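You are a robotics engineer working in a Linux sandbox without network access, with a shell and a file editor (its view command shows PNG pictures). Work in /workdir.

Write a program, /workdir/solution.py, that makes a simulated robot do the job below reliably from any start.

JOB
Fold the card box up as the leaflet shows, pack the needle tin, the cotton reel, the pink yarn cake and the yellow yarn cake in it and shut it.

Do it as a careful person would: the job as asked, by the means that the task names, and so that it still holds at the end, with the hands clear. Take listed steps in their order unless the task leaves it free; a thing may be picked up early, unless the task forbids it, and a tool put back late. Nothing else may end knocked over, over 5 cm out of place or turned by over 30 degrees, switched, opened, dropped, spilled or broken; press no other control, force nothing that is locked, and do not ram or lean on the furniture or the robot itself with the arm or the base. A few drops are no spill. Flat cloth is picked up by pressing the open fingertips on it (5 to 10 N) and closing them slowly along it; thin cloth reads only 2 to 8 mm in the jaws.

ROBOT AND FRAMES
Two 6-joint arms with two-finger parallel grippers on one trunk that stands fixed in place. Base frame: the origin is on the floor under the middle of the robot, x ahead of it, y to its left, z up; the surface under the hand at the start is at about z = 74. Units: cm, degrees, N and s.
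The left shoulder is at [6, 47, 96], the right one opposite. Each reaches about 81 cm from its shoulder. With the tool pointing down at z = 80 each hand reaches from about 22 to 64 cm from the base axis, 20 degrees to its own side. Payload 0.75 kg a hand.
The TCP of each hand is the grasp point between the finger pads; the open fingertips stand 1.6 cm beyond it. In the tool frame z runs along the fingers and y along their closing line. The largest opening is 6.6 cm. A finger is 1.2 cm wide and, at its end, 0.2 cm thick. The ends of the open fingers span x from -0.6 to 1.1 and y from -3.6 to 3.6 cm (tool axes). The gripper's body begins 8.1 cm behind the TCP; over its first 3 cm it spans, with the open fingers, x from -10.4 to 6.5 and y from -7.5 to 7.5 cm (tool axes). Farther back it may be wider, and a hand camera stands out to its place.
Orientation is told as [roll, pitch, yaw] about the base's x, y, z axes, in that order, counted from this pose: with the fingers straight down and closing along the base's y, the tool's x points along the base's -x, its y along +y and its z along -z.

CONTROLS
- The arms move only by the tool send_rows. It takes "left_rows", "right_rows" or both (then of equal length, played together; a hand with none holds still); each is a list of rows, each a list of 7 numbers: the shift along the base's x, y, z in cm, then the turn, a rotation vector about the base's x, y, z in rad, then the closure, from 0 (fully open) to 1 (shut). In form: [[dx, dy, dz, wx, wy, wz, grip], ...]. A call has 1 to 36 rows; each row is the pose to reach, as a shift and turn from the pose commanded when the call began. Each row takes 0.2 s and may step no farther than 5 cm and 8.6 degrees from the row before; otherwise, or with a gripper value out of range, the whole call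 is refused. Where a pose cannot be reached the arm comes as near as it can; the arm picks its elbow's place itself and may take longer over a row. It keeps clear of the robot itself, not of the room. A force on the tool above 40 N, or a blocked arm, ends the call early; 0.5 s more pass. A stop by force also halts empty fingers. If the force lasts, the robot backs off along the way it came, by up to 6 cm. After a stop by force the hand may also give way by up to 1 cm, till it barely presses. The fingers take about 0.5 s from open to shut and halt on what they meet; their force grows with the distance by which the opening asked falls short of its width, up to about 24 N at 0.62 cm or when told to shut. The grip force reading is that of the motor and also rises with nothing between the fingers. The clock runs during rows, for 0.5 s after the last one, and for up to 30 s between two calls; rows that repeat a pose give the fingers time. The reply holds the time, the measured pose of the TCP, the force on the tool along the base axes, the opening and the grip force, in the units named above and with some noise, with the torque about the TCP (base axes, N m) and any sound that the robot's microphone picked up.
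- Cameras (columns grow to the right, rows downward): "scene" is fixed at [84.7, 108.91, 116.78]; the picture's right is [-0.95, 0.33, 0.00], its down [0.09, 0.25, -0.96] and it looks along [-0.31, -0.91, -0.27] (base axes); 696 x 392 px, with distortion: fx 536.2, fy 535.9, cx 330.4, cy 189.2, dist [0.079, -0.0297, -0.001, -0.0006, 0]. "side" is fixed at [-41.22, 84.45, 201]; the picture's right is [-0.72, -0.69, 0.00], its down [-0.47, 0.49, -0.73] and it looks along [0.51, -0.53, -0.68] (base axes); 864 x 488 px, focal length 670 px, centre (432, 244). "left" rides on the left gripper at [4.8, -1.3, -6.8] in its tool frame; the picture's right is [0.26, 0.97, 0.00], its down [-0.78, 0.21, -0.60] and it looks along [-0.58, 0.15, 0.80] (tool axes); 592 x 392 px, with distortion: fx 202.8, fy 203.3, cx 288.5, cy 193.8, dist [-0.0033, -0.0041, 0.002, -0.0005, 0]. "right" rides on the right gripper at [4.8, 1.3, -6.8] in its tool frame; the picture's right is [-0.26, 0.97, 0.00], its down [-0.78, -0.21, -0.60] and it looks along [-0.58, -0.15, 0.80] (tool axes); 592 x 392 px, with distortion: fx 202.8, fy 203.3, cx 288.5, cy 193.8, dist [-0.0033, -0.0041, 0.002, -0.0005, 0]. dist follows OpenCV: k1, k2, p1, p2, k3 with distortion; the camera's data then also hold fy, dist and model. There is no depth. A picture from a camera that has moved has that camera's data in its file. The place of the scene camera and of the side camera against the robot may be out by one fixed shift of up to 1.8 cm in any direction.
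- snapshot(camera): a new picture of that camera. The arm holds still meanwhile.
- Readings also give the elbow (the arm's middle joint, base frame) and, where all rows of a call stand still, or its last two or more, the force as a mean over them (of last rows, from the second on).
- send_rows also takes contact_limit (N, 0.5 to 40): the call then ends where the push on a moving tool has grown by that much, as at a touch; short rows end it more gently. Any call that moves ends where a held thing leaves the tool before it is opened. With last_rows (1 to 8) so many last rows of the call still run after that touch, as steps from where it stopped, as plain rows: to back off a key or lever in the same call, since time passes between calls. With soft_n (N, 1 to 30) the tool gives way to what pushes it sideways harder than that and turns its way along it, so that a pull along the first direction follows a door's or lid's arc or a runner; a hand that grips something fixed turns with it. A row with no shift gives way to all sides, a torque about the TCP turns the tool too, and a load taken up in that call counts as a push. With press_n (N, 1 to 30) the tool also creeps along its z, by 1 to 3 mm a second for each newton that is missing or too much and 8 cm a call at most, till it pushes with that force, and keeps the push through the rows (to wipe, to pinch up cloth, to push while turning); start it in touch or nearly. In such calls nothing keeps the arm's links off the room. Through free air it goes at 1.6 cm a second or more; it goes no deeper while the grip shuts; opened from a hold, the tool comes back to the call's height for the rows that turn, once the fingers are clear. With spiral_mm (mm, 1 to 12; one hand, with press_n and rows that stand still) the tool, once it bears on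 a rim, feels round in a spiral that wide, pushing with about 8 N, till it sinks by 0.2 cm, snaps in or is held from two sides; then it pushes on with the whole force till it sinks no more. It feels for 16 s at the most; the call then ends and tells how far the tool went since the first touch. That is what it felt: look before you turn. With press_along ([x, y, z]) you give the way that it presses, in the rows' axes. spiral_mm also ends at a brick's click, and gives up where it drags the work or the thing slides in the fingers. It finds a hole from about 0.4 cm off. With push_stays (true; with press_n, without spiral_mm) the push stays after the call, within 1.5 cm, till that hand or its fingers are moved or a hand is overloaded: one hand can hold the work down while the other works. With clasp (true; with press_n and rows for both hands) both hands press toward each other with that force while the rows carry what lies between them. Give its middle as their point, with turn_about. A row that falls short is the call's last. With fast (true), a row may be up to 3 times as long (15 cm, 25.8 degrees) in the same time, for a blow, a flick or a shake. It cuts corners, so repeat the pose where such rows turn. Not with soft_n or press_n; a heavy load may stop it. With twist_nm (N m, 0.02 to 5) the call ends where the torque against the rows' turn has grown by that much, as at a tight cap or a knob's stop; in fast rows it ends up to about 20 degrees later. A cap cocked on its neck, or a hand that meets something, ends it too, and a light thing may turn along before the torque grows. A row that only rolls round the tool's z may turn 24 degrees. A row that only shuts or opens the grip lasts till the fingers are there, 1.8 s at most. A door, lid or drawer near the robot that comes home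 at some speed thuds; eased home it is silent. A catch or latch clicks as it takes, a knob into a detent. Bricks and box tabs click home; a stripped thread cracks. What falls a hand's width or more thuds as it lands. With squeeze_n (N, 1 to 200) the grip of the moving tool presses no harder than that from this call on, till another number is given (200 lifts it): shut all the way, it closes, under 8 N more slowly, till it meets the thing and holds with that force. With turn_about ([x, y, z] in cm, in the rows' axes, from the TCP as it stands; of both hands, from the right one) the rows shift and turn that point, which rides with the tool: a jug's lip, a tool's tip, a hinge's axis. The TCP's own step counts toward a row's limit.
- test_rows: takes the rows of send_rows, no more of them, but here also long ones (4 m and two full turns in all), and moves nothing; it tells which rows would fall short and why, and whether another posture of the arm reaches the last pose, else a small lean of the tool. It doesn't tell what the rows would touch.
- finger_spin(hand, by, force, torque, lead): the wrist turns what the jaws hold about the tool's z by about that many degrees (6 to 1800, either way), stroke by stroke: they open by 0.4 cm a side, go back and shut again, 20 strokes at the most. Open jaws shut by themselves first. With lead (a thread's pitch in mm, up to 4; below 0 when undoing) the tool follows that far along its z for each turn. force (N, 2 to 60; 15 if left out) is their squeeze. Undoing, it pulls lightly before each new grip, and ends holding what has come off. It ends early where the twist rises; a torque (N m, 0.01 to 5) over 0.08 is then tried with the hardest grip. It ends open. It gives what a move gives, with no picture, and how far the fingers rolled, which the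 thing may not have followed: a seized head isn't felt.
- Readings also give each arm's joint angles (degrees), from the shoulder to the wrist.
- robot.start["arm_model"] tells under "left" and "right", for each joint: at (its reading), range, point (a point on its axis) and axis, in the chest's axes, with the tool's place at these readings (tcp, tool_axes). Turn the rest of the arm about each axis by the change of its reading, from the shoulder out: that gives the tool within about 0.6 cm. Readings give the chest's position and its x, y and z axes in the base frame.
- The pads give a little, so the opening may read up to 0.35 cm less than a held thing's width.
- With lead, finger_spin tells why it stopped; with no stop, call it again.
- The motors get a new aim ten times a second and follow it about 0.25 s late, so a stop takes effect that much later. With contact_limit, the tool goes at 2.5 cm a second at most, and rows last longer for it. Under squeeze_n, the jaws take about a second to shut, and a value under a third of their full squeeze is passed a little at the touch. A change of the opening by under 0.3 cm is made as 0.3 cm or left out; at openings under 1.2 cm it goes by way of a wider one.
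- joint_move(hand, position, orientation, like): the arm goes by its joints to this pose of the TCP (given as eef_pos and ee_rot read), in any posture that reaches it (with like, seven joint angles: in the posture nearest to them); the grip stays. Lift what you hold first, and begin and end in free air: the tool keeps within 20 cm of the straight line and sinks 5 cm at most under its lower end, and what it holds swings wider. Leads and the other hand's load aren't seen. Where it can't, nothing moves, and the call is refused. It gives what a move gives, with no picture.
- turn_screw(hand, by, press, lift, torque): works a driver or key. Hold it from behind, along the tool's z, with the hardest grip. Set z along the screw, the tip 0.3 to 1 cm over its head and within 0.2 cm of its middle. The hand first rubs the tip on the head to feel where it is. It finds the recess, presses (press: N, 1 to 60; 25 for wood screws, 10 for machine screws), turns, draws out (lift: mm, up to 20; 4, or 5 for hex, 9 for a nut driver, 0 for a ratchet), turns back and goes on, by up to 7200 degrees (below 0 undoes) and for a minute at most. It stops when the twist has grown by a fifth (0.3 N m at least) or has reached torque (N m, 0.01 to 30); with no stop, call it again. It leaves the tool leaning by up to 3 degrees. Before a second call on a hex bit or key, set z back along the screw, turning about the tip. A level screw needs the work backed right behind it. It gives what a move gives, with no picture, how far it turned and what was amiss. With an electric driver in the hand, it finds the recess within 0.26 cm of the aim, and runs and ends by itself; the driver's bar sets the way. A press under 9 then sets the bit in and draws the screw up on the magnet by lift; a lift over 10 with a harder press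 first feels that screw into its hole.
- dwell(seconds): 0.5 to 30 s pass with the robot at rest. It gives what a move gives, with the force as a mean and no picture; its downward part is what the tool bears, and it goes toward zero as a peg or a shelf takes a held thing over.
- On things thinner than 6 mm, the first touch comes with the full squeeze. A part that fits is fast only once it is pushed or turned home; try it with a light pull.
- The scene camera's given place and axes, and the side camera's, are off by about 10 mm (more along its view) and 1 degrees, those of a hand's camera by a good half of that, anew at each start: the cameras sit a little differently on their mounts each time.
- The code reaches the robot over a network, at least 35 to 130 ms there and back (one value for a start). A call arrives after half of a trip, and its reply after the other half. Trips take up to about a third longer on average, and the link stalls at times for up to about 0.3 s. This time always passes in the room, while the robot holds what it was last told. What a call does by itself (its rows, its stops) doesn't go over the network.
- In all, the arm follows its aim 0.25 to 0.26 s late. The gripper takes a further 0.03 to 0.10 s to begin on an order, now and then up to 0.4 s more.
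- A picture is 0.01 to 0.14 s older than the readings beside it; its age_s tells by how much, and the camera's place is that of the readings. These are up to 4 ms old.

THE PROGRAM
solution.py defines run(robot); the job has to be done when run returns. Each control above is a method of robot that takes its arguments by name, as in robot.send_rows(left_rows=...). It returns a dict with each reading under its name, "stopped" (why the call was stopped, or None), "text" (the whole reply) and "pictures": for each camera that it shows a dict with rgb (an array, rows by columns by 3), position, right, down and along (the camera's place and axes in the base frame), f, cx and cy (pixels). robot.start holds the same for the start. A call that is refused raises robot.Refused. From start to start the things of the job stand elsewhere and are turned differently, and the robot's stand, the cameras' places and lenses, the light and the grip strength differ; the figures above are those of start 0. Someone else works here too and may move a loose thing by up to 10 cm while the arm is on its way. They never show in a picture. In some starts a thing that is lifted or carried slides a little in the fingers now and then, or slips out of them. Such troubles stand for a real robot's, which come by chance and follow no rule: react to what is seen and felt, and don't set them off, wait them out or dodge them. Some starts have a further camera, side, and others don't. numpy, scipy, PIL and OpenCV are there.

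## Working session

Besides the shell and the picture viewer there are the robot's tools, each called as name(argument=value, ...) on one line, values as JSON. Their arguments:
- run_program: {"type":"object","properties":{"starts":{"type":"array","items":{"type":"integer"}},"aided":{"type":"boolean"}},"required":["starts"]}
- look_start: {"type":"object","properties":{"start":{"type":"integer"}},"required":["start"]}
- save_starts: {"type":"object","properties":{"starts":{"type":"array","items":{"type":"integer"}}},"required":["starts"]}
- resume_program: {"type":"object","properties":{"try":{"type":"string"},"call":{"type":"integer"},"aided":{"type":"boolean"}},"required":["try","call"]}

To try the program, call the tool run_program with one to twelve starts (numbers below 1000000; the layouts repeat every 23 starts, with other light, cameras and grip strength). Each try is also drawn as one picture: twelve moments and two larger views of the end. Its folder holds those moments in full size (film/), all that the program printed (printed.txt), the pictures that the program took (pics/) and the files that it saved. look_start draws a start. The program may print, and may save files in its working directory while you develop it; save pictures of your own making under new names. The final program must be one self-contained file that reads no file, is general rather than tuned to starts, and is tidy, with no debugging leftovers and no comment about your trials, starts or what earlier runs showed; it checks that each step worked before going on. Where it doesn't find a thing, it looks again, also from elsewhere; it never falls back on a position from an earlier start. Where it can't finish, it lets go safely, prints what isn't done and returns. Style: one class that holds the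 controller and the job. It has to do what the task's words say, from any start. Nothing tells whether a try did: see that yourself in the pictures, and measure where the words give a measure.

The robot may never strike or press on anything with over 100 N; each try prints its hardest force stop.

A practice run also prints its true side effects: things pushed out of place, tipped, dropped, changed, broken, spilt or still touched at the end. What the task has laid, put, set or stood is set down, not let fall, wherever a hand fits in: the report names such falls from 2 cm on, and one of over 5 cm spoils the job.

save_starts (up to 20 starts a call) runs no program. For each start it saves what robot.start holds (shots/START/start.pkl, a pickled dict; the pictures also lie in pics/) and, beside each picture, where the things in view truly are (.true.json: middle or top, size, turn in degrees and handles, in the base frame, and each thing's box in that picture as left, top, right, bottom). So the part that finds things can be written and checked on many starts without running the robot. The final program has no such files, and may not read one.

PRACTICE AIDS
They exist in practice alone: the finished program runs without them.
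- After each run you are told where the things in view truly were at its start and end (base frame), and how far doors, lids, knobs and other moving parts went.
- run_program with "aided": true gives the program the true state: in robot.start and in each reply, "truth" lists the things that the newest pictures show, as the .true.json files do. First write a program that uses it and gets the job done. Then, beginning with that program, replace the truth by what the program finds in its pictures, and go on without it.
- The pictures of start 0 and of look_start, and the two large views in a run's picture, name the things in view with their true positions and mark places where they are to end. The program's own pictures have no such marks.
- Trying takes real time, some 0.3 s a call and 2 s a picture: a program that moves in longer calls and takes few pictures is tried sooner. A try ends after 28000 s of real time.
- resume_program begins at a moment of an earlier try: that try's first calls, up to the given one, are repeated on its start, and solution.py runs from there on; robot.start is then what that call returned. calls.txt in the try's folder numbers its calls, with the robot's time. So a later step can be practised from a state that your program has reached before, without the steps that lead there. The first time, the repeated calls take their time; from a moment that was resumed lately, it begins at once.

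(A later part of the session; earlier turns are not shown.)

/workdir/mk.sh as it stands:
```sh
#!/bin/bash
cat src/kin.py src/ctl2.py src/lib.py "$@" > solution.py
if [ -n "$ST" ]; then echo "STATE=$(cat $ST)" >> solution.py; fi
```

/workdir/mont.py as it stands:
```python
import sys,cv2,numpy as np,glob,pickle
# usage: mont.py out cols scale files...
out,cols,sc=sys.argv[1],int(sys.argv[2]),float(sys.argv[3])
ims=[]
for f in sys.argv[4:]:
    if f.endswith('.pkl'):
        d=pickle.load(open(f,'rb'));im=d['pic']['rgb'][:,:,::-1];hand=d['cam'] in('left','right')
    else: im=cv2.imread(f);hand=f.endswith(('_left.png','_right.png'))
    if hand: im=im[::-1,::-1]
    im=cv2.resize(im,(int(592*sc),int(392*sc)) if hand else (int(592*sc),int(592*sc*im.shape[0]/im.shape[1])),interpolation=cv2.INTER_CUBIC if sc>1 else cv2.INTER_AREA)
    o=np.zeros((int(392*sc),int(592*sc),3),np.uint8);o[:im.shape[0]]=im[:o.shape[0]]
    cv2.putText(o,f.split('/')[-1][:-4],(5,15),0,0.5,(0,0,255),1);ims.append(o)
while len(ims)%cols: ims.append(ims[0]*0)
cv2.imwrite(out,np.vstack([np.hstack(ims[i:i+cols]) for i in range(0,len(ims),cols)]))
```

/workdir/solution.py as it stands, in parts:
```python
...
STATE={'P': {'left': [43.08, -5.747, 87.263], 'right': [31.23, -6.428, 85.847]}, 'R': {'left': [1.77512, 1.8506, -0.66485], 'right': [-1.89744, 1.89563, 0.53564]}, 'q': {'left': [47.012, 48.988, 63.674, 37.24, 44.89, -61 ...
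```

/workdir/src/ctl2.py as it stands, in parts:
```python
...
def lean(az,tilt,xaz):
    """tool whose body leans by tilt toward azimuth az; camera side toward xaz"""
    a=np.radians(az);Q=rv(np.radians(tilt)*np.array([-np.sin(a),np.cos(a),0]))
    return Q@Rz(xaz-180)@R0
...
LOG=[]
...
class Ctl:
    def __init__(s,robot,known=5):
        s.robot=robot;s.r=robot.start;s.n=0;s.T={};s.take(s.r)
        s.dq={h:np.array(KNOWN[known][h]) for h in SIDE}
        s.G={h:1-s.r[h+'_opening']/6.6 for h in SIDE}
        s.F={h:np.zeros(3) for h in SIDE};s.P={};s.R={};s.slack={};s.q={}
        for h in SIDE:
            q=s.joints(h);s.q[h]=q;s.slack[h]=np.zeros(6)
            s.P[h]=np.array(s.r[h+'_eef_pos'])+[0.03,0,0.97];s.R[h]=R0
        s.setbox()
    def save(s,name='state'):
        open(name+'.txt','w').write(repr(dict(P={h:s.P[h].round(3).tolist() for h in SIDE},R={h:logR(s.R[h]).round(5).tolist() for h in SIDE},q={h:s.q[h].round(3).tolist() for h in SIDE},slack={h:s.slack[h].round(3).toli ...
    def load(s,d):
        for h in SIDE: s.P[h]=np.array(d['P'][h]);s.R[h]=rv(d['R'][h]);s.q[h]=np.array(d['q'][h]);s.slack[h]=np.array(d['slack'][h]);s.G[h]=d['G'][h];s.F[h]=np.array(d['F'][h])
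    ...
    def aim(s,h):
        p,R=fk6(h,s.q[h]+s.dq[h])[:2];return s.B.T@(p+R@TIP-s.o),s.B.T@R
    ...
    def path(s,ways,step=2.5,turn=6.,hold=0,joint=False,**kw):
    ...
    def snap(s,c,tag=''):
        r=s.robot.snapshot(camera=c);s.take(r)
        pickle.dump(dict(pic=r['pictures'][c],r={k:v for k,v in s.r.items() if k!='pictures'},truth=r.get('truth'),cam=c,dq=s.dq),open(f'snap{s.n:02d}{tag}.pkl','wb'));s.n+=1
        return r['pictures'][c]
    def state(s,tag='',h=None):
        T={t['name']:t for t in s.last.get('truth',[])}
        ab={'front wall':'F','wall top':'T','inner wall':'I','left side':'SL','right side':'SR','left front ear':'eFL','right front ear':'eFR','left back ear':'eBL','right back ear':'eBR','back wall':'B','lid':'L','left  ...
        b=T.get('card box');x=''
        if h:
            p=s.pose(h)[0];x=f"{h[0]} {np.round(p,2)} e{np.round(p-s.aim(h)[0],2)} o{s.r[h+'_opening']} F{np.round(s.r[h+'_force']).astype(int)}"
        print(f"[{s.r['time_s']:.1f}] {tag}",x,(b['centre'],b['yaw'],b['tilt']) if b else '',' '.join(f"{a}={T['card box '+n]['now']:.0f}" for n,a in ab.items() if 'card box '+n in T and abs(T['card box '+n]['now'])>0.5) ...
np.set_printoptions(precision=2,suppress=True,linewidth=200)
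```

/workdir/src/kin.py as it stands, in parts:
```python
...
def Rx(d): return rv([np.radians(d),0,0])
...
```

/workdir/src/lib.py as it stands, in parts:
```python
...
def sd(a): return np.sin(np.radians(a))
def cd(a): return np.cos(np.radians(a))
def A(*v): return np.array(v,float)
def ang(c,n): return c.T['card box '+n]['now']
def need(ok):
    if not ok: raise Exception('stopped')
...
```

resume_program(try="034_start5", call=24, aided=true)

```text
start 5: the program ran to its end; ended at 158 s after 29 calls; force stops 0; side effects: none; picture: runs/037_start5/film.png
truly, at the start (base frame, cm): card box middle [39.2, -5.4, 74.1], turned 1.0 degrees; needle tin middle [43.2, -33.1, 74.9], turned -23.0 degrees; card box inside top [39.2, -5.3, 74.3], turned 1.0 degrees; cotton reel middle [59.0, -24.3, 75.1], turned -43.0 degrees; pink yarn cake middle [40.4, 35.3, 75.2], turned -104.0 degrees; yellow yarn cake middle [54.2, 32.4, 75.2], turned 89.0 degrees; card box front wall middle [39.4, -16.8, 74.1], turned to -0.0 degrees (shut 90.0, open 0.0); card box wall top middle [39.4, -19.8, 74.1], turned to -0.0 degrees (shut 90.0, open 0.0); card box inner wall middle [39.5, -22.7, 74.1], turned to -0.0 degrees (shut 90.0, open 0.0); card box left front ear middle [28.6, -16.9, 74.1], turned to -0.0 degrees (shut 90.0, open 0.0); card box right front ear middle [50.2, -16.5, 74.1], turned to -0.0 degrees (shut 90.0, open 0.0); card box left side middle [28.4, -5.6, 74.1], turned to -0.0 degrees (shut 90.0, open 0.0); card box right side middle [50.0, -5.3, 74.1], turned to -0.0 degrees (shut 90.0, open 0.0); card box left lid wing middle [29.1, 16.9, 74.1], turned to 0.0 degrees (shut 90.0, open 0.0); card box lid middle [38.9, 16.7, 74.1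], turned to 0.0 degrees (shut 90.0, open 0.0); card box left back ear middle [28.2, 5.6, 74.1], turned to 0.0 degrees (shut 90.0, open 0.0)
truly, at the end (base frame, cm): card box middle [39.0, -2.4, 74.2], turned -1.0 degrees; needle tin middle [43.2, -33.1, 74.9], turned -23.0 degrees; card box inside top [39.0, -2.2, 74.3], turned -1.0 degrees; cotton reel middle [59.0, -24.3, 75.1], turned -43.0 degrees; pink yarn cake middle [40.4, 35.3, 75.2], turned -104.0 degrees; yellow yarn cake middle [54.2, 32.4, 75.2], turned 89.0 degrees; card box right back ear middle [45.0, 6.4, 77.3], turned to 78.8 degrees (shut 90.0, open 0.0); card box right front ear middle [44.8, -12.2, 77.2], turned to 63.5 degrees (shut 90.0, open 0.0); card box left front ear middle [33.0, -11.4, 77.2], turned to 74.1 degrees (shut 90.0, open 0.0); card box back wall middle [39.3, 9.0, 74.2], turned to -0.1 degrees (shut 90.0, open 0.0); card box left back ear middle [33.5, 6.7, 77.2], turned to 78.2 degrees (shut 90.0, open 0.0); card box right side middle [47.6, -2.6, 76.8], turned to 79.1 degrees (shut 90.0, open 0.0); card box front wall middle [38.7, -13.7, 74.2], turned to 0.0 degrees (shut 90.0, open 0.0); card box left side middle [30.5, -2.2, 76.8], turned to 82.1 degrees (shut 90.0, open 0.0); card box wall top middle [38.6, -16.7, 74.2], turned to 0.0 degrees (shut 90.0, open 0.0); card box inner wall middle [38.6, -19.6, 74.2], turned to -0.0 degrees (shut 90.0, open 0.0)
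truly, parts that move: card box front wall turns from 90 (shut) to 0 (open) degrees: -0 at the start, -0 to 0.8 on the way, 0 at the end; card box wall top turns from 90 (shut) to 0 (open) degrees: -0 at the start, -0 to -0 on the way, 0 at the end; card box inner wall turns from 90 (shut) to 0 (open) degrees: -0 at the start, -0 to -0 on the way, -0 at the end; card box left front ear turns from 90 (shut) to 0 (open) degrees: -0 at the start, -4.1 to 134.2 on the way, 74.1 at the end; card box right front ear turns from 90 (shut) to 0 (open) degrees: -0 at the start, -0.8 to 138.4 on the way, 63.5 at the end; card box left side turns from 90 (shut) to 0 (open) degrees: -0 at the start, -0 to 92.3 on the way, 82.1 at the end; card box right side turns from 90 (shut) to 0 (open) degrees: -0 at the start, -0 to 90.3 on the way, 79.1 at the end; card box left lid wing turns from 90 (shut) to 0 (open) degrees: 0 at the start, 0 to 0 on the way, 0 at the end
[76.3] grip r [ -7.95 -12.56   3.44] e[0.2  0.05 0.44] o0.18 F[-8 -9 12] ([39.2, -5.8, 74.1], 0.0, 0) SL=90 SR=78 eBL=-4 eBR=-1
[85.2] top r [-4.81 -5.23  3.35] e[ 0.43 -0.09  0.35] o0.2 F[-7 -9  7] ([39.3, -5.8, 74.1], 0.0, 0) SL=92 SR=78 eFL=134 eFR=-1 eBL=-4 eBR=-1
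[88.2] off r [-3.67 -8.61  7.56] e[0.21 0.15 0.06] o2.38 F[ 1  1 -6] ([39.3, -5.8, 74.1], 0.0, 0) SL=82 SR=78 eFL=77 eFR=-1 eBL=-4 eBR=-1
[93.9] grip r [  8.43 -12.59   3.54] e[0.28 0.02 0.54] o0.2 F[9 5 1] ([39.3, -5.8, 74.1], 0.0, 0) SL=82 SR=89 eFL=77 eBL=-4 eBR=-1
[102.9] top r [ 5.34 -4.72  3.57] e[0.08 0.4  0.57] o0.18 F[-8 -9  6] ([39.3, -5.7, 74.1], 0.0, 0) SL=82 SR=90 eFL=77 eFR=138 eBL=-4 eBR=-1
[105.8] off r [ 4.14 -8.73  7.54] e[0.27 0.03 0.04] o2.38 F[ 1  0 -5] ([39.3, -5.7, 74.1], 0.0, 0) SL=82 SR=79 eFL=77 eFR=80 eBL=-4 eBR=-1
[114.7] drag  ([39.0, -2.3, 74.1], 0.0, 0) SL=81 SR=78 eFL=77 eFR=79 eBL=-4 eBR=-1
[126.5] grip l [-8.45 12.65  2.92] e[-0.3   0.04 -0.08] o0.2 F[-8 10  4] ([38.7, -2.0, 74.2], 1.0, 0) SL=92 SR=79 eFL=77 eFR=65 eBL=3
[135.5] top l [-4.88  5.5   2.89] e[ 0.37  0.37 -0.11] o0.2 F[-6 12  4] ([39.1, -2.4, 74.2], -2.0, 1) F=1 SL=92 SR=79 eFL=79 eFR=65 eBL=136 eBR=-1 B=-1
[138.4] off l [-3.75  8.68  7.57] e[ 0.13 -0.08  0.07] o2.38 F[ 0 -1 -6] ([39.1, -2.4, 74.2], -2.0, 0) SL=92 SR=79 eFL=79 eFR=65 eBL=90 eBR=-1 B=-1
[144.2] grip l [ 8.58 12.69  3.15] e[0.43 0.08 0.15] o0.18 F[ 14 -11  -1] ([39.1, -2.4, 74.1], -2.0, 0) SL=92 SR=90 eFL=79 eFR=65 eBR=2
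[153.1] top l [5.03 4.56 3.18] e[-0.22 -0.56  0.18] o0.2 F[-8  8  2] ([39.0, -2.3, 74.2], -1.0, 0) SL=92 SR=90 eFL=78 eFR=66 eBL=90 eBR=137
[156.1] off l [3.97 8.71 7.48] e[ 0.1  -0.04 -0.02] o2.38 F[ 0 -2 -4] ([39.0, -2.3, 74.2], -1.0, 0) SL=92 SR=79 eFL=78 eFR=66 eBL=90 eBR=79
[158.2]   ([39.0, -2.4, 74.2], -1.0, 0) SL=82 SR=79 eFL=74 eFR=64 eBL=78 eBR=79
calls 53
```

```bash
cd /workdir && cat > src/e14.py <<'E'
def run(robot):
    c=Ctl(robot);c.load(STATE)
    need(c.go(R,[0,-14,12]))
    def at(u,z,rho=3.5,o=6.6,F=(0,0)):
        return (A(0,-8.66-u,z)+A(0,cd(rho),sd(rho))*o/2,Rx(rho)@lean(0,0,180),1-o/6.6,A(0,F[0],F[1]))
    def go(pts,back=0,**kw): need(c.path({R:[at(*p) for p in pts],L:[(None,None,None,[0,-back,-20])]*len(pts)},**kw))
    need(c.path({R:[at(11.7,8)],L:[([0,3.5,10],lean(90,38,90),1)]},joint=True))
    need(c.path({R:[at(11.7,1),at(11.7,0.3),at(11.7,0.3)],L:[([0,3.5,1.5],),([0,3.5,0.5],),(None,None,None,[0,0,-20])]},step=2))
    P=4;r=11.12
    go([(11.7,0.0,3.5,6.6,(0,-4))],step=1,hold=1)
    go([(10.9,0,3.5,6.6,(P,-4))],3,step=0.33,hold=1);c.state('push',R)
    for a in(10,20,30,40,50,60):
        go([(r*cd(a)-0.22,r*sd(a),3.5,6.6,(P,0))],3,step=0.4);c.state(f'lift{a}',R)
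    c.snap('scene')
    c.save();print('calls',53+len(LOG))
E
ST=runs/037_start5/state.txt ./mk.sh src/e14.py
```

```text
(no output)
```

resume_program(try="037_start5", call=53, aided=true)

```text
start 5: the program ran to its end; ended at 181 s after 12 calls; force stops 0; side effects: pack is still touched; picture: runs/038_start5/film.png
truly, at the start (base frame, cm): card box middle [39.2, -5.4, 74.1], turned 1.0 degrees; needle tin middle [43.2, -33.1, 74.9], turned -23.0 degrees; card box inside top [39.2, -5.3, 74.3], turned 1.0 degrees; cotton reel middle [59.0, -24.3, 75.1], turned -43.0 degrees; pink yarn cake middle [40.4, 35.3, 75.2], turned -104.0 degrees; yellow yarn cake middle [54.2, 32.4, 75.2], turned 89.0 degrees; card box front wall middle [39.4, -16.8, 74.1], turned to -0.0 degrees (shut 90.0, open 0.0); card box wall top middle [39.4, -19.8, 74.1], turned to -0.0 degrees (shut 90.0, open 0.0); card box inner wall middle [39.5, -22.7, 74.1], turned to -0.0 degrees (shut 90.0, open 0.0); card box left front ear middle [28.6, -16.9, 74.1], turned to -0.0 degrees (shut 90.0, open 0.0); card box right front ear middle [50.2, -16.5, 74.1], turned to -0.0 degrees (shut 90.0, open 0.0); card box left side middle [28.4, -5.6, 74.1], turned to -0.0 degrees (shut 90.0, open 0.0); card box right side middle [50.0, -5.3, 74.1], turned to -0.0 degrees (shut 90.0, open 0.0); card box left lid wing middle [29.1, 16.9, 74.1], turned to 0.0 degrees (shut 90.0, open 0.0); card box lid middle [38.9, 16.7, 74.1], turned to 0.0 degrees (shut 90.0, open 0.0); card box left back ear middle [28.2, 5.6, 74.1], turned to 0.0 degrees (shut 90.0, open 0.0)
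truly, at the end (base frame, cm): card box middle [39.1, -2.4, 74.1], turned -1.0 degrees; needle tin middle [43.2, -33.1, 74.9], turned -23.0 degrees; card box inside top [39.1, -2.3, 74.3], turned -1.0 degrees; cotton reel middle [59.0, -24.3, 75.1], turned -43.0 degrees; pink yarn cake middle [40.4, 35.3, 75.2], turned -104.0 degrees; yellow yarn cake middle [54.2, 32.4, 75.2], turned 89.0 degrees; card box back wall middle [39.3, 8.9, 74.1], turned to 0.1 degrees (shut 90.0, open 0.0); card box left back ear middle [33.6, 6.6, 77.2], turned to 78.1 degrees (shut 90.0, open 0.0); card box right back ear middle [45.1, 6.3, 77.3], turned to 78.8 degrees (shut 90.0, open 0.0); card box left side middle [30.5, -2.2, 76.8], turned to 82.0 degrees (shut 90.0, open 0.0); card box right side middle [47.7, -2.6, 76.8], turned to 79.1 degrees (shut 90.0, open 0.0); card box left front ear middle [33.1, -11.4, 77.2], turned to 74.1 degrees (shut 90.0, open 0.0); card box right front ear middle [44.9, -12.2, 77.3], turned to 63.5 degrees (shut 90.0, open 0.0); card box front wall middle [38.8, -13.8, 74.1], turned to -0.0 degrees (shut 90.0, open 0.0); card box wall top middle [38.7, -16.7, 74.2], turned to 7.0 degrees (shut 90.0, open 0.0); card box inner wall middle [38.6, -19.7, 74.5], turned to -1.6 degrees (shut 90.0, open 0.0)
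truly, parts that move: card box front wall turns from 90 (shut) to 0 (open) degrees: -0 at the start, -0 to 6.7 on the way, -0 at the end; card box wall top turns from 90 (shut) to 0 (open) degrees: -0 at the start, -0 to 14 on the way, 7 at the end; card box inner wall turns from 90 (shut) to 0 (open) degrees: -0 at the start, -1.6 to 13.3 on the way, -1.6 at the end; card box left front ear turns from 90 (shut) to 0 (open) degrees: -0 at the start, -4.1 to 134.2 on the way, 74.1 at the end; card box right front ear turns from 90 (shut) to 0 (open) degrees: -0 at the start, -0.8 to 138.4 on the way, 63.5 at the end; card box left side turns from 90 (shut) to 0 (open) degrees: -0 at the start, -0 to 92.3 on the way, 82 at the end; card box right side turns from 90 (shut) to 0 (open) degrees: -0 at the start, -0 to 90.3 on the way, 79.1 at the end; card box left lid wing turns from 90 (shut) to 0 (open) degrees: 0 at the start, 0 to 0 on the way, 0 at the end
[171.4] push r [ -0.05 -16.32   0.27] e[-0.05 -0.05  0.07] o6.59 F[ -4 -15   9] ([39.0, -2.4, 74.1], -1.0, 0) SL=82 SR=79 eFL=74 eFR=64 eBL=78 eBR=79
[173.0] lift10 r [ -0.05 -16.19   1.91] e[-0.05 -0.09 -0.22] o6.59 F[ 2 -8 -6] ([39.1, -2.4, 74.1], -1.0, 0) F=4 T=5 I=5 SL=82 SR=79 eFL=74 eFR=64 eBL=78 eBR=79
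[174.5] lift20 r [ -0.07 -15.43   3.99] e[-0.07  0.16 -0.02] o6.59 F[ 0 -9 -5] ([39.1, -2.4, 74.1], -1.0, 0) F=7 T=14 I=13 SL=82 SR=79 eFL=74 eFR=64 eBL=78 eBR=79
[176.1] lift30 r [ -1.08 -12.71   5.99] e[-1.08  2.06  0.22] o6.58 F[-1  0 -6] ([39.1, -2.4, 74.1], -1.0, 0) T=7 I=-2 SL=82 SR=79 eFL=74 eFR=64 eBL=78 eBR=79
[177.7] lift40 r [ -1.03 -11.75   7.63] e[-1.03  1.91  0.29] o6.58 F[ 1  0 -6] ([39.1, -2.4, 74.1], -1.0, 0) T=7 I=-2 SL=82 SR=79 eFL=74 eFR=64 eBL=78 eBR=79
[179.2] lift50 r [ -1.09 -10.4    9.03] e[-1.09  1.9   0.31] o6.58 F[-5 -5 -2] ([39.1, -2.4, 74.1], -1.0, 0) T=7 I=-2 SL=82 SR=79 eFL=74 eFR=64 eBL=78 eBR=79
[180.8] lift60 r [-1.27 -8.72 10.15] e[-1.27  1.98  0.32] o6.58 F[-7 -8  0] ([39.1, -2.4, 74.1], -1.0, 0) T=7 I=-2 SL=82 SR=79 eFL=74 eFR=64 eBL=78 eBR=79
calls 64
```

```bash
cd /workdir && cat > src/e15.py <<'E'
def run(robot):
    c=Ctl(robot);c.load(STATE)
    def at(u,z,rho=3.5,o=6.6,F=(0,0),k=1):
        return (A(0,-8.66-u,z)+k*A(0,cd(rho),sd(rho))*o/2,Rx(rho)@lean(0,0,180),1-o/6.6,A(0,F[0],F[1]))
    def go(pts,back=0,**kw): need(c.path({R:[at(*p) for p in pts],L:[(None,None,None,[0,-back,-20])]*len(pts)},**kw))
    go([(13,6,50),(12.3,1,50),(12.3,0.3,50)])
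    go([(12.3,0.2,50,6.6,(0,-3)),(10.2,0.2,50,6.6,(1,-3))],step=0.5);c.state('under',R)
    r=9.7
    for a,t in((10,50),(25,50),(45,45),(65,30),(90,15)):
        go([(r*cd(a)+0.14*sd(a),0.14+r*sd(a),t,6.6,(1.5*sd(a),1.5*cd(a)))],step=0.8);c.state(f'lift{a}',R)
    def on(b,r=4.1): 
        p=A(0,5.46)+0.66*A(-sd(b/2),cd(b/2))+r*A(-sd(b),cd(b))+0.14*A(cd(b),sd(b));return p[0],p[1]
    for b,o in((20,6.6),(40,5),(60,3),(80,1.5),(100,0)):
        go([on(b)+(15,o,(3*cd(b),-3*sd(b)))],step=0.6);c.state(f'roll{b}',R)
    c.snap('scene');c.snap(L)
    c.save();print('calls',64+len(LOG))
E
ST=runs/038_start5/state.txt ./mk.sh src/e15.py
```

```text
(no output)
```

resume_program(try="038_start5", call=65, aided=true)

```text
start 5: the program ran to its end; ended at 199 s after 14 calls; force stops 0; side effects: pack is still touched; picture: runs/039_start5/film.png
truly, at the start (base frame, cm): card box middle [39.2, -5.4, 74.1], turned 1.0 degrees; needle tin middle [43.2, -33.1, 74.9], turned -23.0 degrees; card box inside top [39.2, -5.3, 74.3], turned 1.0 degrees; cotton reel middle [59.0, -24.3, 75.1], turned -43.0 degrees; pink yarn cake middle [40.4, 35.3, 75.2], turned -104.0 degrees; yellow yarn cake middle [54.2, 32.4, 75.2], turned 89.0 degrees; card box front wall middle [39.4, -16.8, 74.1], turned to -0.0 degrees (shut 90.0, open 0.0); card box wall top middle [39.4, -19.8, 74.1], turned to -0.0 degrees (shut 90.0, open 0.0); card box inner wall middle [39.5, -22.7, 74.1], turned to -0.0 degrees (shut 90.0, open 0.0); card box left front ear middle [28.6, -16.9, 74.1], turned to -0.0 degrees (shut 90.0, open 0.0); card box right front ear middle [50.2, -16.5, 74.1], turned to -0.0 degrees (shut 90.0, open 0.0); card box left side middle [28.4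, -5.6, 74.1], turned to -0.0 degrees (shut 90.0, open 0.0); card box right side middle [50.0, -5.3, 74.1], turned to -0.0 degrees (shut 90.0, open 0.0); card box left lid wing middle [29.1, 16.9, 74.1], turned to 0.0 degrees (shut 90.0, open 0.0); card box lid middle [38.9, 16.7, 74.1], turned to 0.0 degrees (shut 90.0, open 0.0); card box left back ear middle [28.2, 5.6, 74.1], turned to 0.0 degrees (shut 90.0, open 0.0)
truly, at the end (base frame, cm): card box middle [39.1, -2.4, 74.1], turned -2.0 degrees; needle tin middle [43.2, -33.1, 74.9], turned -23.0 degrees; card box inside top [39.1, -2.2, 74.3], turned -2.0 degrees; cotton reel middle [59.0, -24.3, 75.1], turned -43.0 degrees; pink yarn cake middle [40.4, 35.3, 75.2], turned -104.0 degrees; yellow yarn cake middle [54.2, 32.4, 75.2], turned 89.0 degrees; card box back wall middle [39.4, 8.9, 74.1], turned to 0.2 degrees (shut 90.0, open 0.0); card box left back ear middle [33.6, 6.7, 77.2], turned to 78.1 degrees (shut 90.0, open 0.0); card box right back ear middle [45.1, 6.3, 77.3], turned to 78.8 degrees (shut 90.0, open 0.0); card box left side middle [30.5, -2.2, 76.8], turned to 80.8 degrees (shut 90.0, open 0.0); card box right side middle [47.7, -2.6, 76.8], turned to 79.1 degrees (shut 90.0, open 0.0); card box right front ear middle [44.7, -11.4, 77.3], turned to 79.5 degrees (shut 90.0, open 0.0); card box left front ear middle [33.1, -11.1, 77.2], turned to 78.8 degrees (shut 90.0, open 0.0); card box front wall middle [38.8, -12.9, 76.1], turned to 47.6 degrees (shut 90.0, open 0.0); card box inner wall middle [38.7, -15.5, 81.2], turned to 2.7 degrees (shut 90.0, open 0.0); card box wall top middle [38.7, -14.7, 78.4], turned to 24.7 degrees (shut 90.0, open 0.0)
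truly, parts that move: card box front wall turns from 90 (shut) to 0 (open) degrees: -0 at the start, -0 to 93.4 on the way, 47.6 at the end; card box wall top turns from 90 (shut) to 0 (open) degrees: -0 at the start, -0 to 57.2 on the way, 24.7 at the end; card box inner wall turns from 90 (shut) to 0 (open) degrees: -0 at the start, -1.6 to 17.8 on the way, 2.7 at the end; card box left front ear turns from 90 (shut) to 0 (open) degrees: -0 at the start, -0 to 103.8 on the way, 78.8 at the end; card box right front ear turns from 90 (shut) to 0 (open) degrees: -0 at the start, -0 to 104.3 on the way, 79.5 at the end; card box left side turns from 90 (shut) to 0 (open) degrees: -0 at the start, -0 to 82.1 on the way, 80.8 at the end; card box right side turns from 90 (shut) to 0 (open) degrees: -0 at the start, -0 to 79.1 on the way, 79.1 at the end; card box left lid wing turns from 90 (shut) to 0 (open) degrees: 0 at the start, 0 to 0 on the way, 0 at the end
[185.6] under r [  0.87 -18.1    2.68] e[ 0.87 -1.36 -0.04] o6.54 F[-10 -18  18] ([39.1, -2.4, 74.1], -1.0, 0) T=7 I=-2 SL=82 SR=79 eFL=74 eFR=64 eBL=78 eBR=79
[186.7] lift10 r [  0.31 -16.04   4.47] e[0.31 0.07 0.12] o6.59 F[-2 -2 -7] ([39.1, -2.4, 74.1], -2.0, 0) F=6 T=13 I=3 SL=82 SR=79 eFL=74 eFR=64 eBL=78 eBR=79
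[188.1] lift25 r [  0.22 -15.12   6.91] e[0.22 0.26 0.14] o6.59 F[ 0 -2 -9] ([39.1, -2.4, 74.1], -2.0, 0) F=16 T=18 I=6 SL=82 SR=79 eFL=74 eFR=64 eBL=78 eBR=79
[189.7] lift45 r [  0.18 -12.94   9.52] e[0.18 0.34 0.19] o6.59 F[ 2 -2 -9] ([39.1, -2.4, 74.1], -2.0, 0) F=36 T=19 I=6 SL=81 SR=75 eFL=74 eFR=67 eBL=78 eBR=79
[191.2] lift65 r [ 0.1  -9.72 10.78] e[0.1  0.31 0.2 ] o6.59 F[-8 -7  1] ([39.1, -2.4, 74.1], -2.0, 0) F=55 T=20 I=7 SL=77 SR=73 eFL=79 eFR=76 eBL=78 eBR=79
[193.0] lift90 r [-0.2  -5.16 10.86] e[-0.2   0.46  0.17] o6.59 F[ -8 -10   0] ([39.1, -2.4, 74.1], -2.0, 0) F=81 T=19 I=6 SL=76 SR=73 eFL=87 eFR=86 eBL=78 eBR=79
[194.2] roll20 r [-0.6  -3.21 11.06] e[-0.6   0.88  0.2 ] o6.59 F[-4 -8  2] ([39.1, -2.4, 74.1], -2.0, 0) F=92 T=19 I=6 SL=76 SR=73 eFL=95 eFR=96 eBL=78 eBR=79
[195.2] roll40 r [-0.61 -2.38 10.41] e[-0.61  1.11  0.45] o5.03 F[ -8 -10   3] ([39.1, -2.4, 74.1], -2.0, 0) F=93 T=27 I=12 SL=76 SR=73 eFL=104 eFR=102 eBL=78 eBR=79
[196.4] roll60 r [-0.62 -2.37  9.16] e[-0.62  1.03  0.57] o3.0 F[-2  0  5] ([39.1, -2.4, 74.1], -2.0, 0) F=88 T=47 I=15 SL=77 SR=75 eFL=98 eFR=100 eBL=78 eBR=79
[197.5] roll80 r [-0.57 -2.5   7.74] e[-0.57  1.    0.73] o1.41 F[-5 -1  9] ([39.1, -2.4, 74.1], -2.0, 0) F=88 T=57 I=18 SL=80 SR=79 eFL=100 eFR=104 eBL=78 eBR=79
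[198.7] roll100 r [-0.08 -2.17  7.55] e[-0.08  1.93  2.24] o0.0 F[ 0  6 18] ([39.1, -2.4, 74.1], -2.0, 0) F=48 T=25 I=3 SL=81 SR=79 eFL=79 eFR=80 eBL=78 eBR=79
calls 76
```

```bash
cd /workdir && ls runs/039_start5/pics && python3 mont.py v/a.png 2 1.0 runs/039_start5/pics/*.png
```

```text
091_scene.json
091_scene.png
105_scene.json
105_scene.png
106_left.json
106_left.png
```

View /workdir/v/a.png

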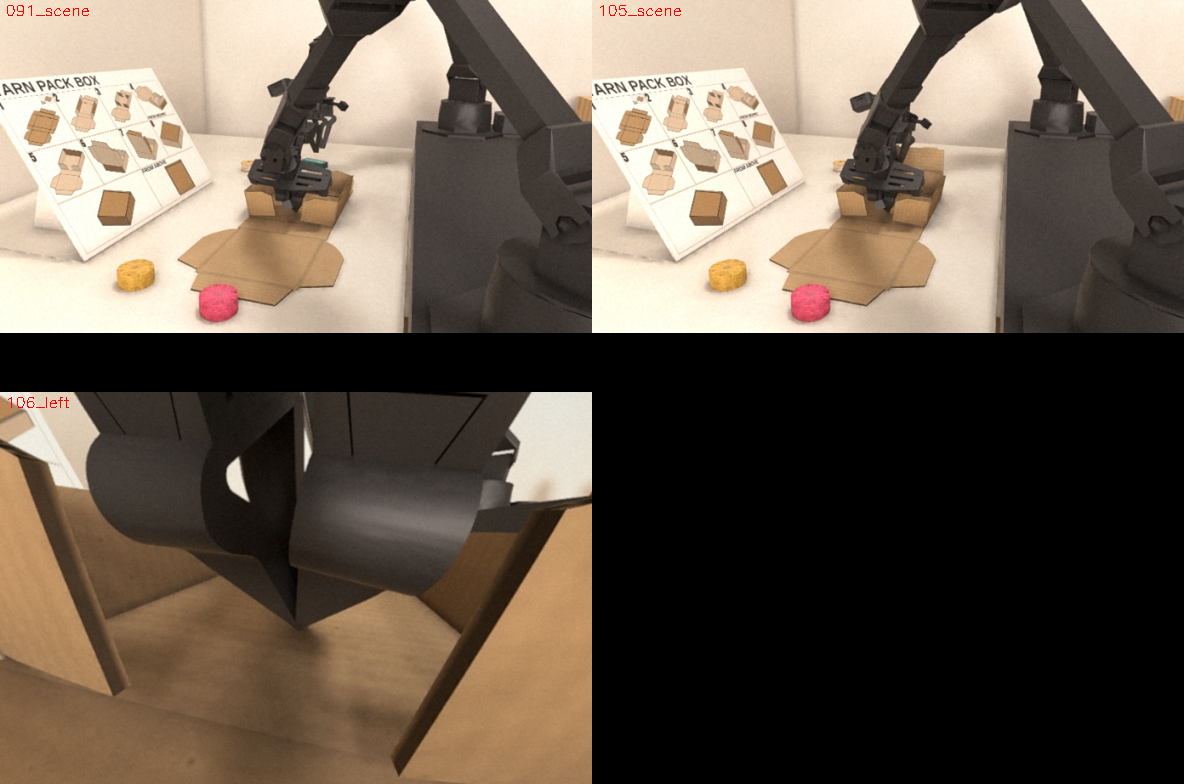

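```bash
cd /workdir && cat > src/e16.py <<'E'
def run(robot):
    c=Ctl(robot);c.load(STATE)
    need(c.go(R,[0,-14,12]))
    def at(u,z,rho=3.5,o=6.6,F=(0,0),k=1):
        return (A(0,-8.66-u,z)+k*A(0,cd(rho),sd(rho))*o/2,Rx(rho)@lean(0,0,180),1-o/6.6,A(0,F[0],F[1]))
    def go(pts,back=0,**kw): need(c.path({R:[at(*p) for p in pts],L:[(None,None,None,[0,-back,-20])]*len(pts)},**kw))
    need(c.path({R:[at(11.7,8)],L:[([0,6,10],lean(90,38,90),1)]},joint=True))
    need(c.path({R:[at(11.7,1),at(11.7,0.3),at(11.7,0.3)],L:[([0,6,1.5],),([0,6,0.5],),(None,None,None,[0,0,-20])]},step=2))
    P=4;r=11.12
    go([(11.7,0.0,3.5,6.6,(0,-4))],step=1,hold=1)
    go([(10.9,0,3.5,6.6,(P,-4))],3,step=0.33,hold=1);c.state('push',R)
    for a,P in((8,3.5),(16,3),(22,2.5),(26,2.5)):
        go([(r*cd(a)-0.22,r*sd(a),3.5,6.6,(P,0))],3,step=0.4);c.state(f'lift{a}',R)
    go([(12.3,4.5),(12.3,2,50),(12.3,0.5,50)]);c.state('down',R)
    go([(12,0.3,50,6.6,(0,-1.5)),(10.2,0.3,50,6.6,(2,-1.5))],step=0.5);c.state('under',R)
    r=9.7
    for a,t in((25,50),(45,45),(65,35),(90,30)):
        go([(r*cd(a)+0.14*sd(a),0.14+r*sd(a),t,6.6,(1.5*sd(a),1.5*cd(a)))],step=0.8);c.state(f'lift{a}',R)
    def on(b,r=4.0): 
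        t=min(b*0.75,90)
        p=A(0,5.46)+0.66*A(-sd(t),cd(t))+r*A(-sd(b),cd(b))+0.14*A(cd(b),sd(b));return p[0],p[1]
    for b,o in((30,6.6),(60,3),(80,1.5),(100,0)):
        go([on(b)+(30 if b<90 else 20,o,(2*cd(b),-3*sd(b)))],step=0.6);c.state(f'roll{b}',R)
    c.save('s3');print('calls',53+len(LOG))
    go([on(100)+(-5,0,(0,-3),-1)],step=0.6);c.state('swap',R)
    go([on(100)+(-10,3,(0,-3),-1),on(100)+(-10,6.6,(0,-3),-1)],step=0.6);c.state('swap',R)
    for b in(115,130,145,160,175):
        u,z=on(b);go([(u,z,0,min(6.6,0.6-u+ (0.6 if b<170 else -0.3)),(0,-3*sd(b)),-1)],step=0.6,hold=2);c.state(f'roll{b}',R)
    go([(-0.33,1.5,0,0,(0,0),-1)],hold=4);c.state('shut',R)
    go([(-0.33,1.5,0,3,(0,0),0),(-0.33,9,0,3,(0,0),0)],hold=4);c.state('off',R)
    c.snap('scene');c.snap(R)
    c.save();print('calls',53+len(LOG))
E
ST=runs/037_start5/state.txt ./mk.sh src/e16.py
```

```text
(no output)
```

resume_program(try="037_start5", call=53, aided=true)

```text
start 5: the program ran to its end; ended at 208 s after 30 calls; force stops 0; side effects: pack is still touched; picture: runs/040_start5/film.png
truly, at the start (base frame, cm): card box middle [39.2, -5.4, 74.1], turned 1.0 degrees; needle tin middle [43.2, -33.1, 74.9], turned -23.0 degrees; card box inside top [39.2, -5.3, 74.3], turned 1.0 degrees; cotton reel middle [59.0, -24.3, 75.1], turned -43.0 degrees; pink yarn cake middle [40.4, 35.3, 75.2], turned -104.0 degrees; yellow yarn cake middle [54.2, 32.4, 75.2], turned 89.0 degrees; card box front wall middle [39.4, -16.8, 74.1], turned to -0.0 degrees (shut 90.0, open 0.0); card box wall top middle [39.4, -19.8, 74.1], turned to -0.0 degrees (shut 90.0, open 0.0); card box inner wall middle [39.5, -22.7, 74.1], turned to -0.0 degrees (shut 90.0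, open 0.0); card box left front ear middle [28.6, -16.9, 74.1], turned to -0.0 degrees (shut 90.0, open 0.0); card box right front ear middle [50.2, -16.5, 74.1], turned to -0.0 degrees (shut 90.0, open 0.0); card box left side middle [28.4, -5.6, 74.1], turned to -0.0 degrees (shut 90.0, open 0.0); card box right side middle [50.0, -5.3, 74.1], turned to -0.0 degrees (shut 90.0, open 0.0); card box left lid wing middle [29.1, 16.9, 74.1], turned to 0.0 degrees (shut 90.0, open 0.0); card box lid middle [38.9, 16.7, 74.1], turned to 0.0 degrees (shut 90.0, open 0.0); card box left back ear middle [28.2, 5.6, 74.1], turned to 0.0 degrees (shut 90.0, open 0.0)
truly, at the end (base frame, cm): card box middle [39.1, -2.4, 74.1], turned -1.0 degrees; needle tin middle [43.2, -33.1, 74.9], turned -23.0 degrees; card box inside top [39.1, -2.2, 74.3], turned -1.0 degrees; cotton reel middle [59.0, -24.3, 75.1], turned -43.0 degrees; pink yarn cake middle [40.4, 35.3, 75.2], turned -104.0 degrees; yellow yarn cake middle [54.2, 32.4, 75.2], turned 89.0 degrees; card box back wall middle [39.4, 8.9, 74.2], turned to 0.2 degrees (shut 90.0, open 0.0); card box left back ear middle [33.6, 6.7, 77.2], turned to 78.1 degrees (shut 90.0, open 0.0); card box right back ear middle [45.1, 6.4, 77.3], turned to 78.8 degrees (shut 90.0, open 0.0); card box right front ear middle [44.9, -12.2, 77.3], turned to 63.5 degrees (shut 90.0, open 0.0); card box left front ear middle [33.1, -11.4, 77.2], turned to 74.1 degrees (shut 90.0, open 0.0); card box left side middle [30.6, -2.2, 76.8], turned to 82.0 degrees (shut 90.0, open 0.0); card box right side middle [47.7, -2.6, 76.8], turned to 79.0 degrees (shut 90.0, open 0.0); card box front wall middle [38.8, -13.7, 74.2], turned to 0.4 degrees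 (shut 90.0, open 0.0); card box wall top middle [38.7, -16.7, 74.2], turned to 1.3 degrees (shut 90.0, open 0.0); card box inner wall middle [38.6, -19.6, 74.3], turned to 1.3 degrees (shut 90.0, open 0.0)
truly, parts that move: card box front wall turns from 90 (shut) to 0 (open) degrees: -0 at the start, -0 to 14 on the way, 0.4 at the end; card box wall top turns from 90 (shut) to 0 (open) degrees: -0 at the start, -0.5 to 12.6 on the way, 1.3 at the end; card box inner wall turns from 90 (shut) to 0 (open) degrees: -0 at the start, -0.4 to 11.5 on the way, 1.3 at the end; card box left front ear turns from 90 (shut) to 0 (open) degrees: -0 at the start, -0 to 74.1 on the way, 74.1 at the end; card box right front ear turns from 90 (shut) to 0 (open) degrees: -0 at the start, -0 to 63.5 on the way, 63.5 at the end; card box left side turns from 90 (shut) to 0 (open) degrees: -0 at the start, -0 to 82.1 on the way, 82 at the end; card box right side turns from 90 (shut) to 0 (open) degrees: -0 at the start, -0 to 79.1 on the way, 79 at the end; card box left lid wing turns from 90 (shut) to 0 (open) degrees: 0 at the start, 0 to 0 on the way, 0 at the end
74.1], -1.0, 0) T=1 I=1 SL=82 SR=79 eFL=74 eFR=64 eBL=78 eBR=79
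[184.0] lift45 r [  0.05 -12.62   9.76] e[0.05 0.66 0.43] o6.58 F[ 1  0 -6] ([39.1, -2.4, 74.1], -1.0, 0) T=1 I=1 SL=82 SR=79 eFL=74 eFR=64 eBL=78 eBR=79
[185.6] lift65 r [-0.34 -9.5  11.12] e[-0.34  0.69  0.3 ] o6.58 F[-2 -2 -3] ([39.1, -2.4, 74.1], -1.0, 0) T=1 I=1 SL=82 SR=79 eFL=74 eFR=64 eBL=78 eBR=79
[187.4] lift90 r [-0.36 -5.27 11.78] e[-0.36  0.68  0.29] o6.58 F[-7 -7  1] ([39.1, -2.4, 74.1], -1.0, 0) T=1 SL=82 SR=79 eFL=74 eFR=64 eBL=78 eBR=79
[188.7] roll30 r [-0.55 -3.01 11.42] e[-0.55  0.66  0.17] o6.58 F[-7 -7  1] ([39.1, -2.4, 74.1], -1.0, 0) T=1 SL=82 SR=79 eFL=74 eFR=64 eBL=78 eBR=79
[190.3] roll60 r [-0.36 -3.15  8.74] e[-0.36  0.35 -0.05] o2.95 F[1 0 3] ([39.1, -2.4, 74.1], -1.0, 0) T=1 SL=82 SR=79 eFL=74 eFR=64 eBL=78 eBR=79
[191.6] roll80 r [-0.47 -3.29  6.78] e[-0.47  0.24 -0.22] o1.46 F[-1  0  4] ([39.1, -2.4, 74.1], -1.0, 0) T=1 I=1 SL=82 SR=79 eFL=74 eFR=64 eBL=78 eBR=79
[193.2] roll100 r [ 0.15 -4.39  4.85] e[ 0.15 -0.33 -0.22] o0.0 F[-8 -8  3] ([39.1, -2.4, 74.1], -1.0, 0) T=1 I=1 SL=82 SR=79 eFL=74 eFR=64 eBL=78 eBR=79
calls 72
[194.8] swap r [-0.05 -3.92  4.97] e[-0.05  0.14 -0.1 ] o0.0 F[ -8 -11   2] ([39.1, -2.4, 74.1], -1.0, 0) T=1 I=1 SL=82 SR=79 eFL=74 eFR=64 eBL=78 eBR=79
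[196.5] swap r [ 0.01 -7.18  5.29] e[ 0.01  0.13 -0.36] o6.59 F[10 12 -4] ([39.1, -2.4, 74.1], -1.0, 0) T=1 I=1 SL=82 SR=79 eFL=74 eFR=64 eBL=78 eBR=79
[198.1] roll115 r [-0.   -7.1   3.69] e[-0.   -0.01 -0.25] o5.56 F[ 8 10 -4] ([39.1, -2.4, 74.1], -1.0, 0) T=1 I=1 SL=82 SR=79 eFL=74 eFR=64 eBL=78 eBR=79
[199.5] roll130 r [-0.   -7.27  2.98] e[-0.    0.09 -0.02] o5.03 F[0 2 4] ([39.1, -2.4, 74.1], -1.0, 0) T=1 I=1 SL=82 SR=79 eFL=74 eFR=64 eBL=78 eBR=79
[200.8] roll145 r [ 0.16 -7.64  2.31] e[0.16 0.09 0.05] o4.24 F[0 2 4] ([39.1, -2.4, 74.1], -1.0, 0) T=1 I=1 SL=82 SR=79 eFL=74 eFR=64 eBL=78 eBR=79
[202.2] roll160 r [ 0.13 -8.08  1.75] e[0.13 0.1  0.  ] o3.35 F[0 2 3] ([39.1, -2.4, 74.1], -1.0, 0) T=1 I=1 SL=82 SR=79 eFL=74 eFR=64 eBL=78 eBR=79
[203.3] roll175 r [ 0.11 -8.13  1.64] e[0.11 0.11 0.15] o1.44 F[0 2 3] ([39.1, -2.4, 74.1], -1.0, 0) T=1 I=1 SL=82 SR=79 eFL=74 eFR=64 eBL=78 eBR=79
[204.9] shut r [ 0.15 -8.2   1.51] e[0.15 0.13 0.01] o0.0 F[ 6  7 -2] ([39.1, -2.4, 74.1], -1.0, 0) T=1 I=1 SL=82 SR=79 eFL=74 eFR=64 eBL=78 eBR=79
[208.1] off r [ 0.18 -8.22  9.29] e[0.18 0.11 0.29] o3.0 F[ 0  1 -6] ([39.1, -2.4, 74.1], -1.0, 0) T=1 I=1 SL=82 SR=79 eFL=74 eFR=64 eBL=78 eBR=79
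calls 81
```

```bash
cd /workdir && cut -c1-190 $(ls -d runs/* | tail -1)/printed.txt
```

```text
[171.4] push r [ -0.05 -16.26   0.24] e[-0.05  0.    0.04] o6.59 F[ -7 -15   9] ([39.0, -2.4, 74.1], -1.0, 0) SL=82 SR=79 eFL=74 eFR=64 eBL=78 eBR=79
[172.8] lift8 r [ -0.08 -16.21   1.44] e[-0.08 -0.05 -0.31] o6.59 F[ 0 -8 -8] ([39.0, -2.4, 74.1], -1.0, 0) F=4 T=3 I=2 SL=82 SR=79 eFL=74 eFR=64 eBL=78 eBR=79
[174.2] lift16 r [ -0.07 -15.83   3.12] e[-0.07  0.   -0.15] o6.59 F[ 1 -8 -6] ([39.0, -2.4, 74.1], -1.0, 0) F=7 T=8 I=8 SL=82 SR=79 eFL=74 eFR=64 eBL=78 eBR=79
[175.3] lift22 r [ -0.07 -15.44   4.27] e[-0.07  0.02 -0.1 ] o6.59 F[-1 -7 -5] ([39.0, -2.4, 74.1], -1.0, 0) F=12 T=11 I=10 SL=82 SR=79 eFL=74 eFR=64 eBL=78 eBR=79
[176.3] lift26 r [ -0.08 -15.06   5.  ] e[-0.08  0.08 -0.08] o6.59 F[ 0 -6 -6] ([39.0, -2.4, 74.1], -1.0, 0) F=14 T=13 I=12 SL=82 SR=79 eFL=74 eFR=64 eBL=78 eBR=79
[179.2] down r [  0.21 -18.81   3.04] e[0.21 0.03 0.01] o6.58 F[-5  0  5] ([39.0, -2.4, 74.1], -1.0, 0) SL=82 SR=79 eFL=74 eFR=64 eBL=78 eBR=79
[180.7] under r [  0.35 -17.38   2.73] e[ 0.35 -0.64 -0.1 ] o6.59 F[ -7 -12   7] ([39.0, -2.4, 74.1], -1.0, 0) SL=82 SR=79 eFL=74 eFR=64 eBL=78 eBR=79
[182.5] lift25 r [  0.21 -14.93   7.07] e[0.21 0.46 0.31] o6.58 F[ 0 -1 -6] ([39.1, -2.4, 74.1], -1.0, 0) T=1 I=1 SL=82 SR=79 eFL=74 eFR=64 eBL=78 eBR=79
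[184.0] lift45 r [  0.05 -12.62   9.76] e[0.05 0.66 0.43] o6.58 F[ 1  0 -6] ([39.1, -2.4, 74.1], -1.0, 0) T=1 I=1 SL=82 SR=79 eFL=74 eFR=64 eBL=78 eBR=79
[185.6] lift65 r [-0.34 -9.5  11.12] e[-0.34  0.69  0.3 ] o6.58 F[-2 -2 -3] ([39.1, -2.4, 74.1], -1.0, 0) T=1 I=1 SL=82 SR=79 eFL=74 eFR=64 eBL=78 eBR=79
[187.4] lift90 r [-0.36 -5.27 11.78] e[-0.36  0.68  0.29] o6.58 F[-7 -7  1] ([39.1, -2.4, 74.1], -1.0, 0) T=1 SL=82 SR=79 eFL=74 eFR=64 eBL=78 eBR=79
[188.7] roll30 r [-0.55 -3.01 11.42] e[-0.55  0.66  0.17] o6.58 F[-7 -7  1] ([39.1, -2.4, 74.1], -1.0, 0) T=1 SL=82 SR=79 eFL=74 eFR=64 eBL=78 eBR=79
[190.3] roll60 r [-0.36 -3.15  8.74] e[-0.36  0.35 -0.05] o2.95 F[1 0 3] ([39.1, -2.4, 74.1], -1.0, 0) T=1 SL=82 SR=79 eFL=74 eFR=64 eBL=78 eBR=79
[191.6] roll80 r [-0.47 -3.29  6.78] e[-0.47  0.24 -0.22] o1.46 F[-1  0  4] ([39.1, -2.4, 74.1], -1.0, 0) T=1 I=1 SL=82 SR=79 eFL=74 eFR=64 eBL=78 eBR=79
[193.2] roll100 r [ 0.15 -4.39  4.85] e[ 0.15 -0.33 -0.22] o0.0 F[-8 -8  3] ([39.1, -2.4, 74.1], -1.0, 0) T=1 I=1 SL=82 SR=79 eFL=74 eFR=64 eBL=78 eBR=79
calls 72
[194.8] swap r [-0.05 -3.92  4.97] e[-0.05  0.14 -0.1 ] o0.0 F[ -8 -11   2] ([39.1, -2.4, 74.1], -1.0, 0) T=1 I=1 SL=82 SR=79 eFL=74 eFR=64 eBL=78 eBR=79
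[196.5] swap r [ 0.01 -7.18  5.29] e[ 0.01  0.13 -0.36] o6.59 F[10 12 -4] ([39.1, -2.4, 74.1], -1.0, 0) T=1 I=1 SL=82 SR=79 eFL=74 eFR=64 eBL=78 eBR=79
[198.1] roll115 r [-0.   -7.1   3.69] e[-0.   -0.01 -0.25] o5.56 F[ 8 10 -4] ([39.1, -2.4, 74.1], -1.0, 0) T=1 I=1 SL=82 SR=79 eFL=74 eFR=64 eBL=78 eBR=79
[199.5] roll130 r [-0.   -7.27  2.98] e[-0.    0.09 -0.02] o5.03 F[0 2 4] ([39.1, -2.4, 74.1], -1.0, 0) T=1 I=1 SL=82 SR=79 eFL=74 eFR=64 eBL=78 eBR=79
[200.8] roll145 r [ 0.16 -7.64  2.31] e[0.16 0.09 0.05] o4.24 F[0 2 4] ([39.1, -2.4, 74.1], -1.0, 0) T=1 I=1 SL=82 SR=79 eFL=74 eFR=64 eBL=78 eBR=79
[202.2] roll160 r [ 0.13 -8.08  1.75] e[0.13 0.1  0.  ] o3.35 F[0 2 3] ([39.1, -2.4, 74.1], -1.0, 0) T=1 I=1 SL=82 SR=79 eFL=74 eFR=64 eBL=78 eBR=79
[203.3] roll175 r [ 0.11 -8.13  1.64] e[0.11 0.11 0.15] o1.44 F[0 2 3] ([39.1, -2.4, 74.1], -1.0, 0) T=1 I=1 SL=82 SR=79 eFL=74 eFR=64 eBL=78 eBR=79
[204.9] shut r [ 0.15 -8.2   1.51] e[0.15 0.13 0.01] o0.0 F[ 6  7 -2] ([39.1, -2.4, 74.1], -1.0, 0) T=1 I=1 SL=82 SR=79 eFL=74 eFR=64 eBL=78 eBR=79
[208.1] off r [ 0.18 -8.22  9.29] e[0.18 0.11 0.29] o3.0 F[ 0  1 -6] ([39.1, -2.4, 74.1], -1.0, 0) T=1 I=1 SL=82 SR=79 eFL=74 eFR=64 eBL=78 eBR=79
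calls 81
```

```bash
cd /workdir && python3 - <<'E'
s=open('src/ctl2.py').read()
s=s.replace('''x=f"{h[0]} {np.round(p,2)} e{np.round(p-s.aim(h)[0],2)} o{s.r[h+'_opening']} F{np.round(s.r[h+'_force']).astype(int)}"''','''x=f"e{np.round(p-s.aim(h)[0],1)} o{s.r[h+'_opening']}"''')
s=s.replace('''print(f"[{s.r['time_s']:.1f}] {tag}",x,(b['centre'],b['yaw'],b['tilt']) if b else '',' '.join(f"{a}={T['card box '+n]['now']:.0f}" for n,a in ab.items() if 'card box '+n in T and abs(T['card box '+n]['now'])>0.5))''',
'''now={a:round(T['card box '+n]['now']) for n,a in ab.items() if 'card box '+n in T}
        if b: now.update(x=b['centre'][0],y=b['centre'][1],yaw=b['yaw'],tilt=b['tilt'])
        print(f"[{s.r['time_s']:.0f}] {tag}",x,' '.join(f"{a}={v}" for a,v in now.items() if v!=s.seen.get(a,0)));s.seen.update(now)''')
s=s.replace("s.n=0;s.T={};","s.n=0;s.T={};s.seen={};")
open('src/ctl2.py','w').write(s)
s=open('src/e16.py').read()
a=s.index("    for a,P in((8,3.5)");b=s.index("    for a,t in((25,50)")
s=s[:a]+'''    for a,P in((8,3.5),(16,3.2),(24,3),(30,3),(35,3),(40,3)):
        go([(r*cd(a)-0.22,r*sd(a),3.5,6.6,(P,0))],3,step=0.4);c.state(f'lift{a}',R)
    go([(12.3,6),(12,1),(11.7,0.3)]);c.state('down',R)
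    go([(11.7,0.0,3.5,6.6,(0,-3))],step=1,hold=1)
    go([(10.9,0,3.5,6.6,(3,-3)),(10.8,1.2,12,6.6,(3,0)),(10.2,2.8,35,6.6,(2,0.5))],3,step=0.4);c.state('push',R)
    r=9.7
'''+s[b:]
s=s.replace("    def on(b,r=4.0): ","    need(ang(c,'front wall')>60)\n    def on(b,r=4.0): ")
open('src/e16.py','w').write(s)
E
ST=runs/037_start5/state.txt ./mk.sh src/e16.py
```

```text
(no output)
```

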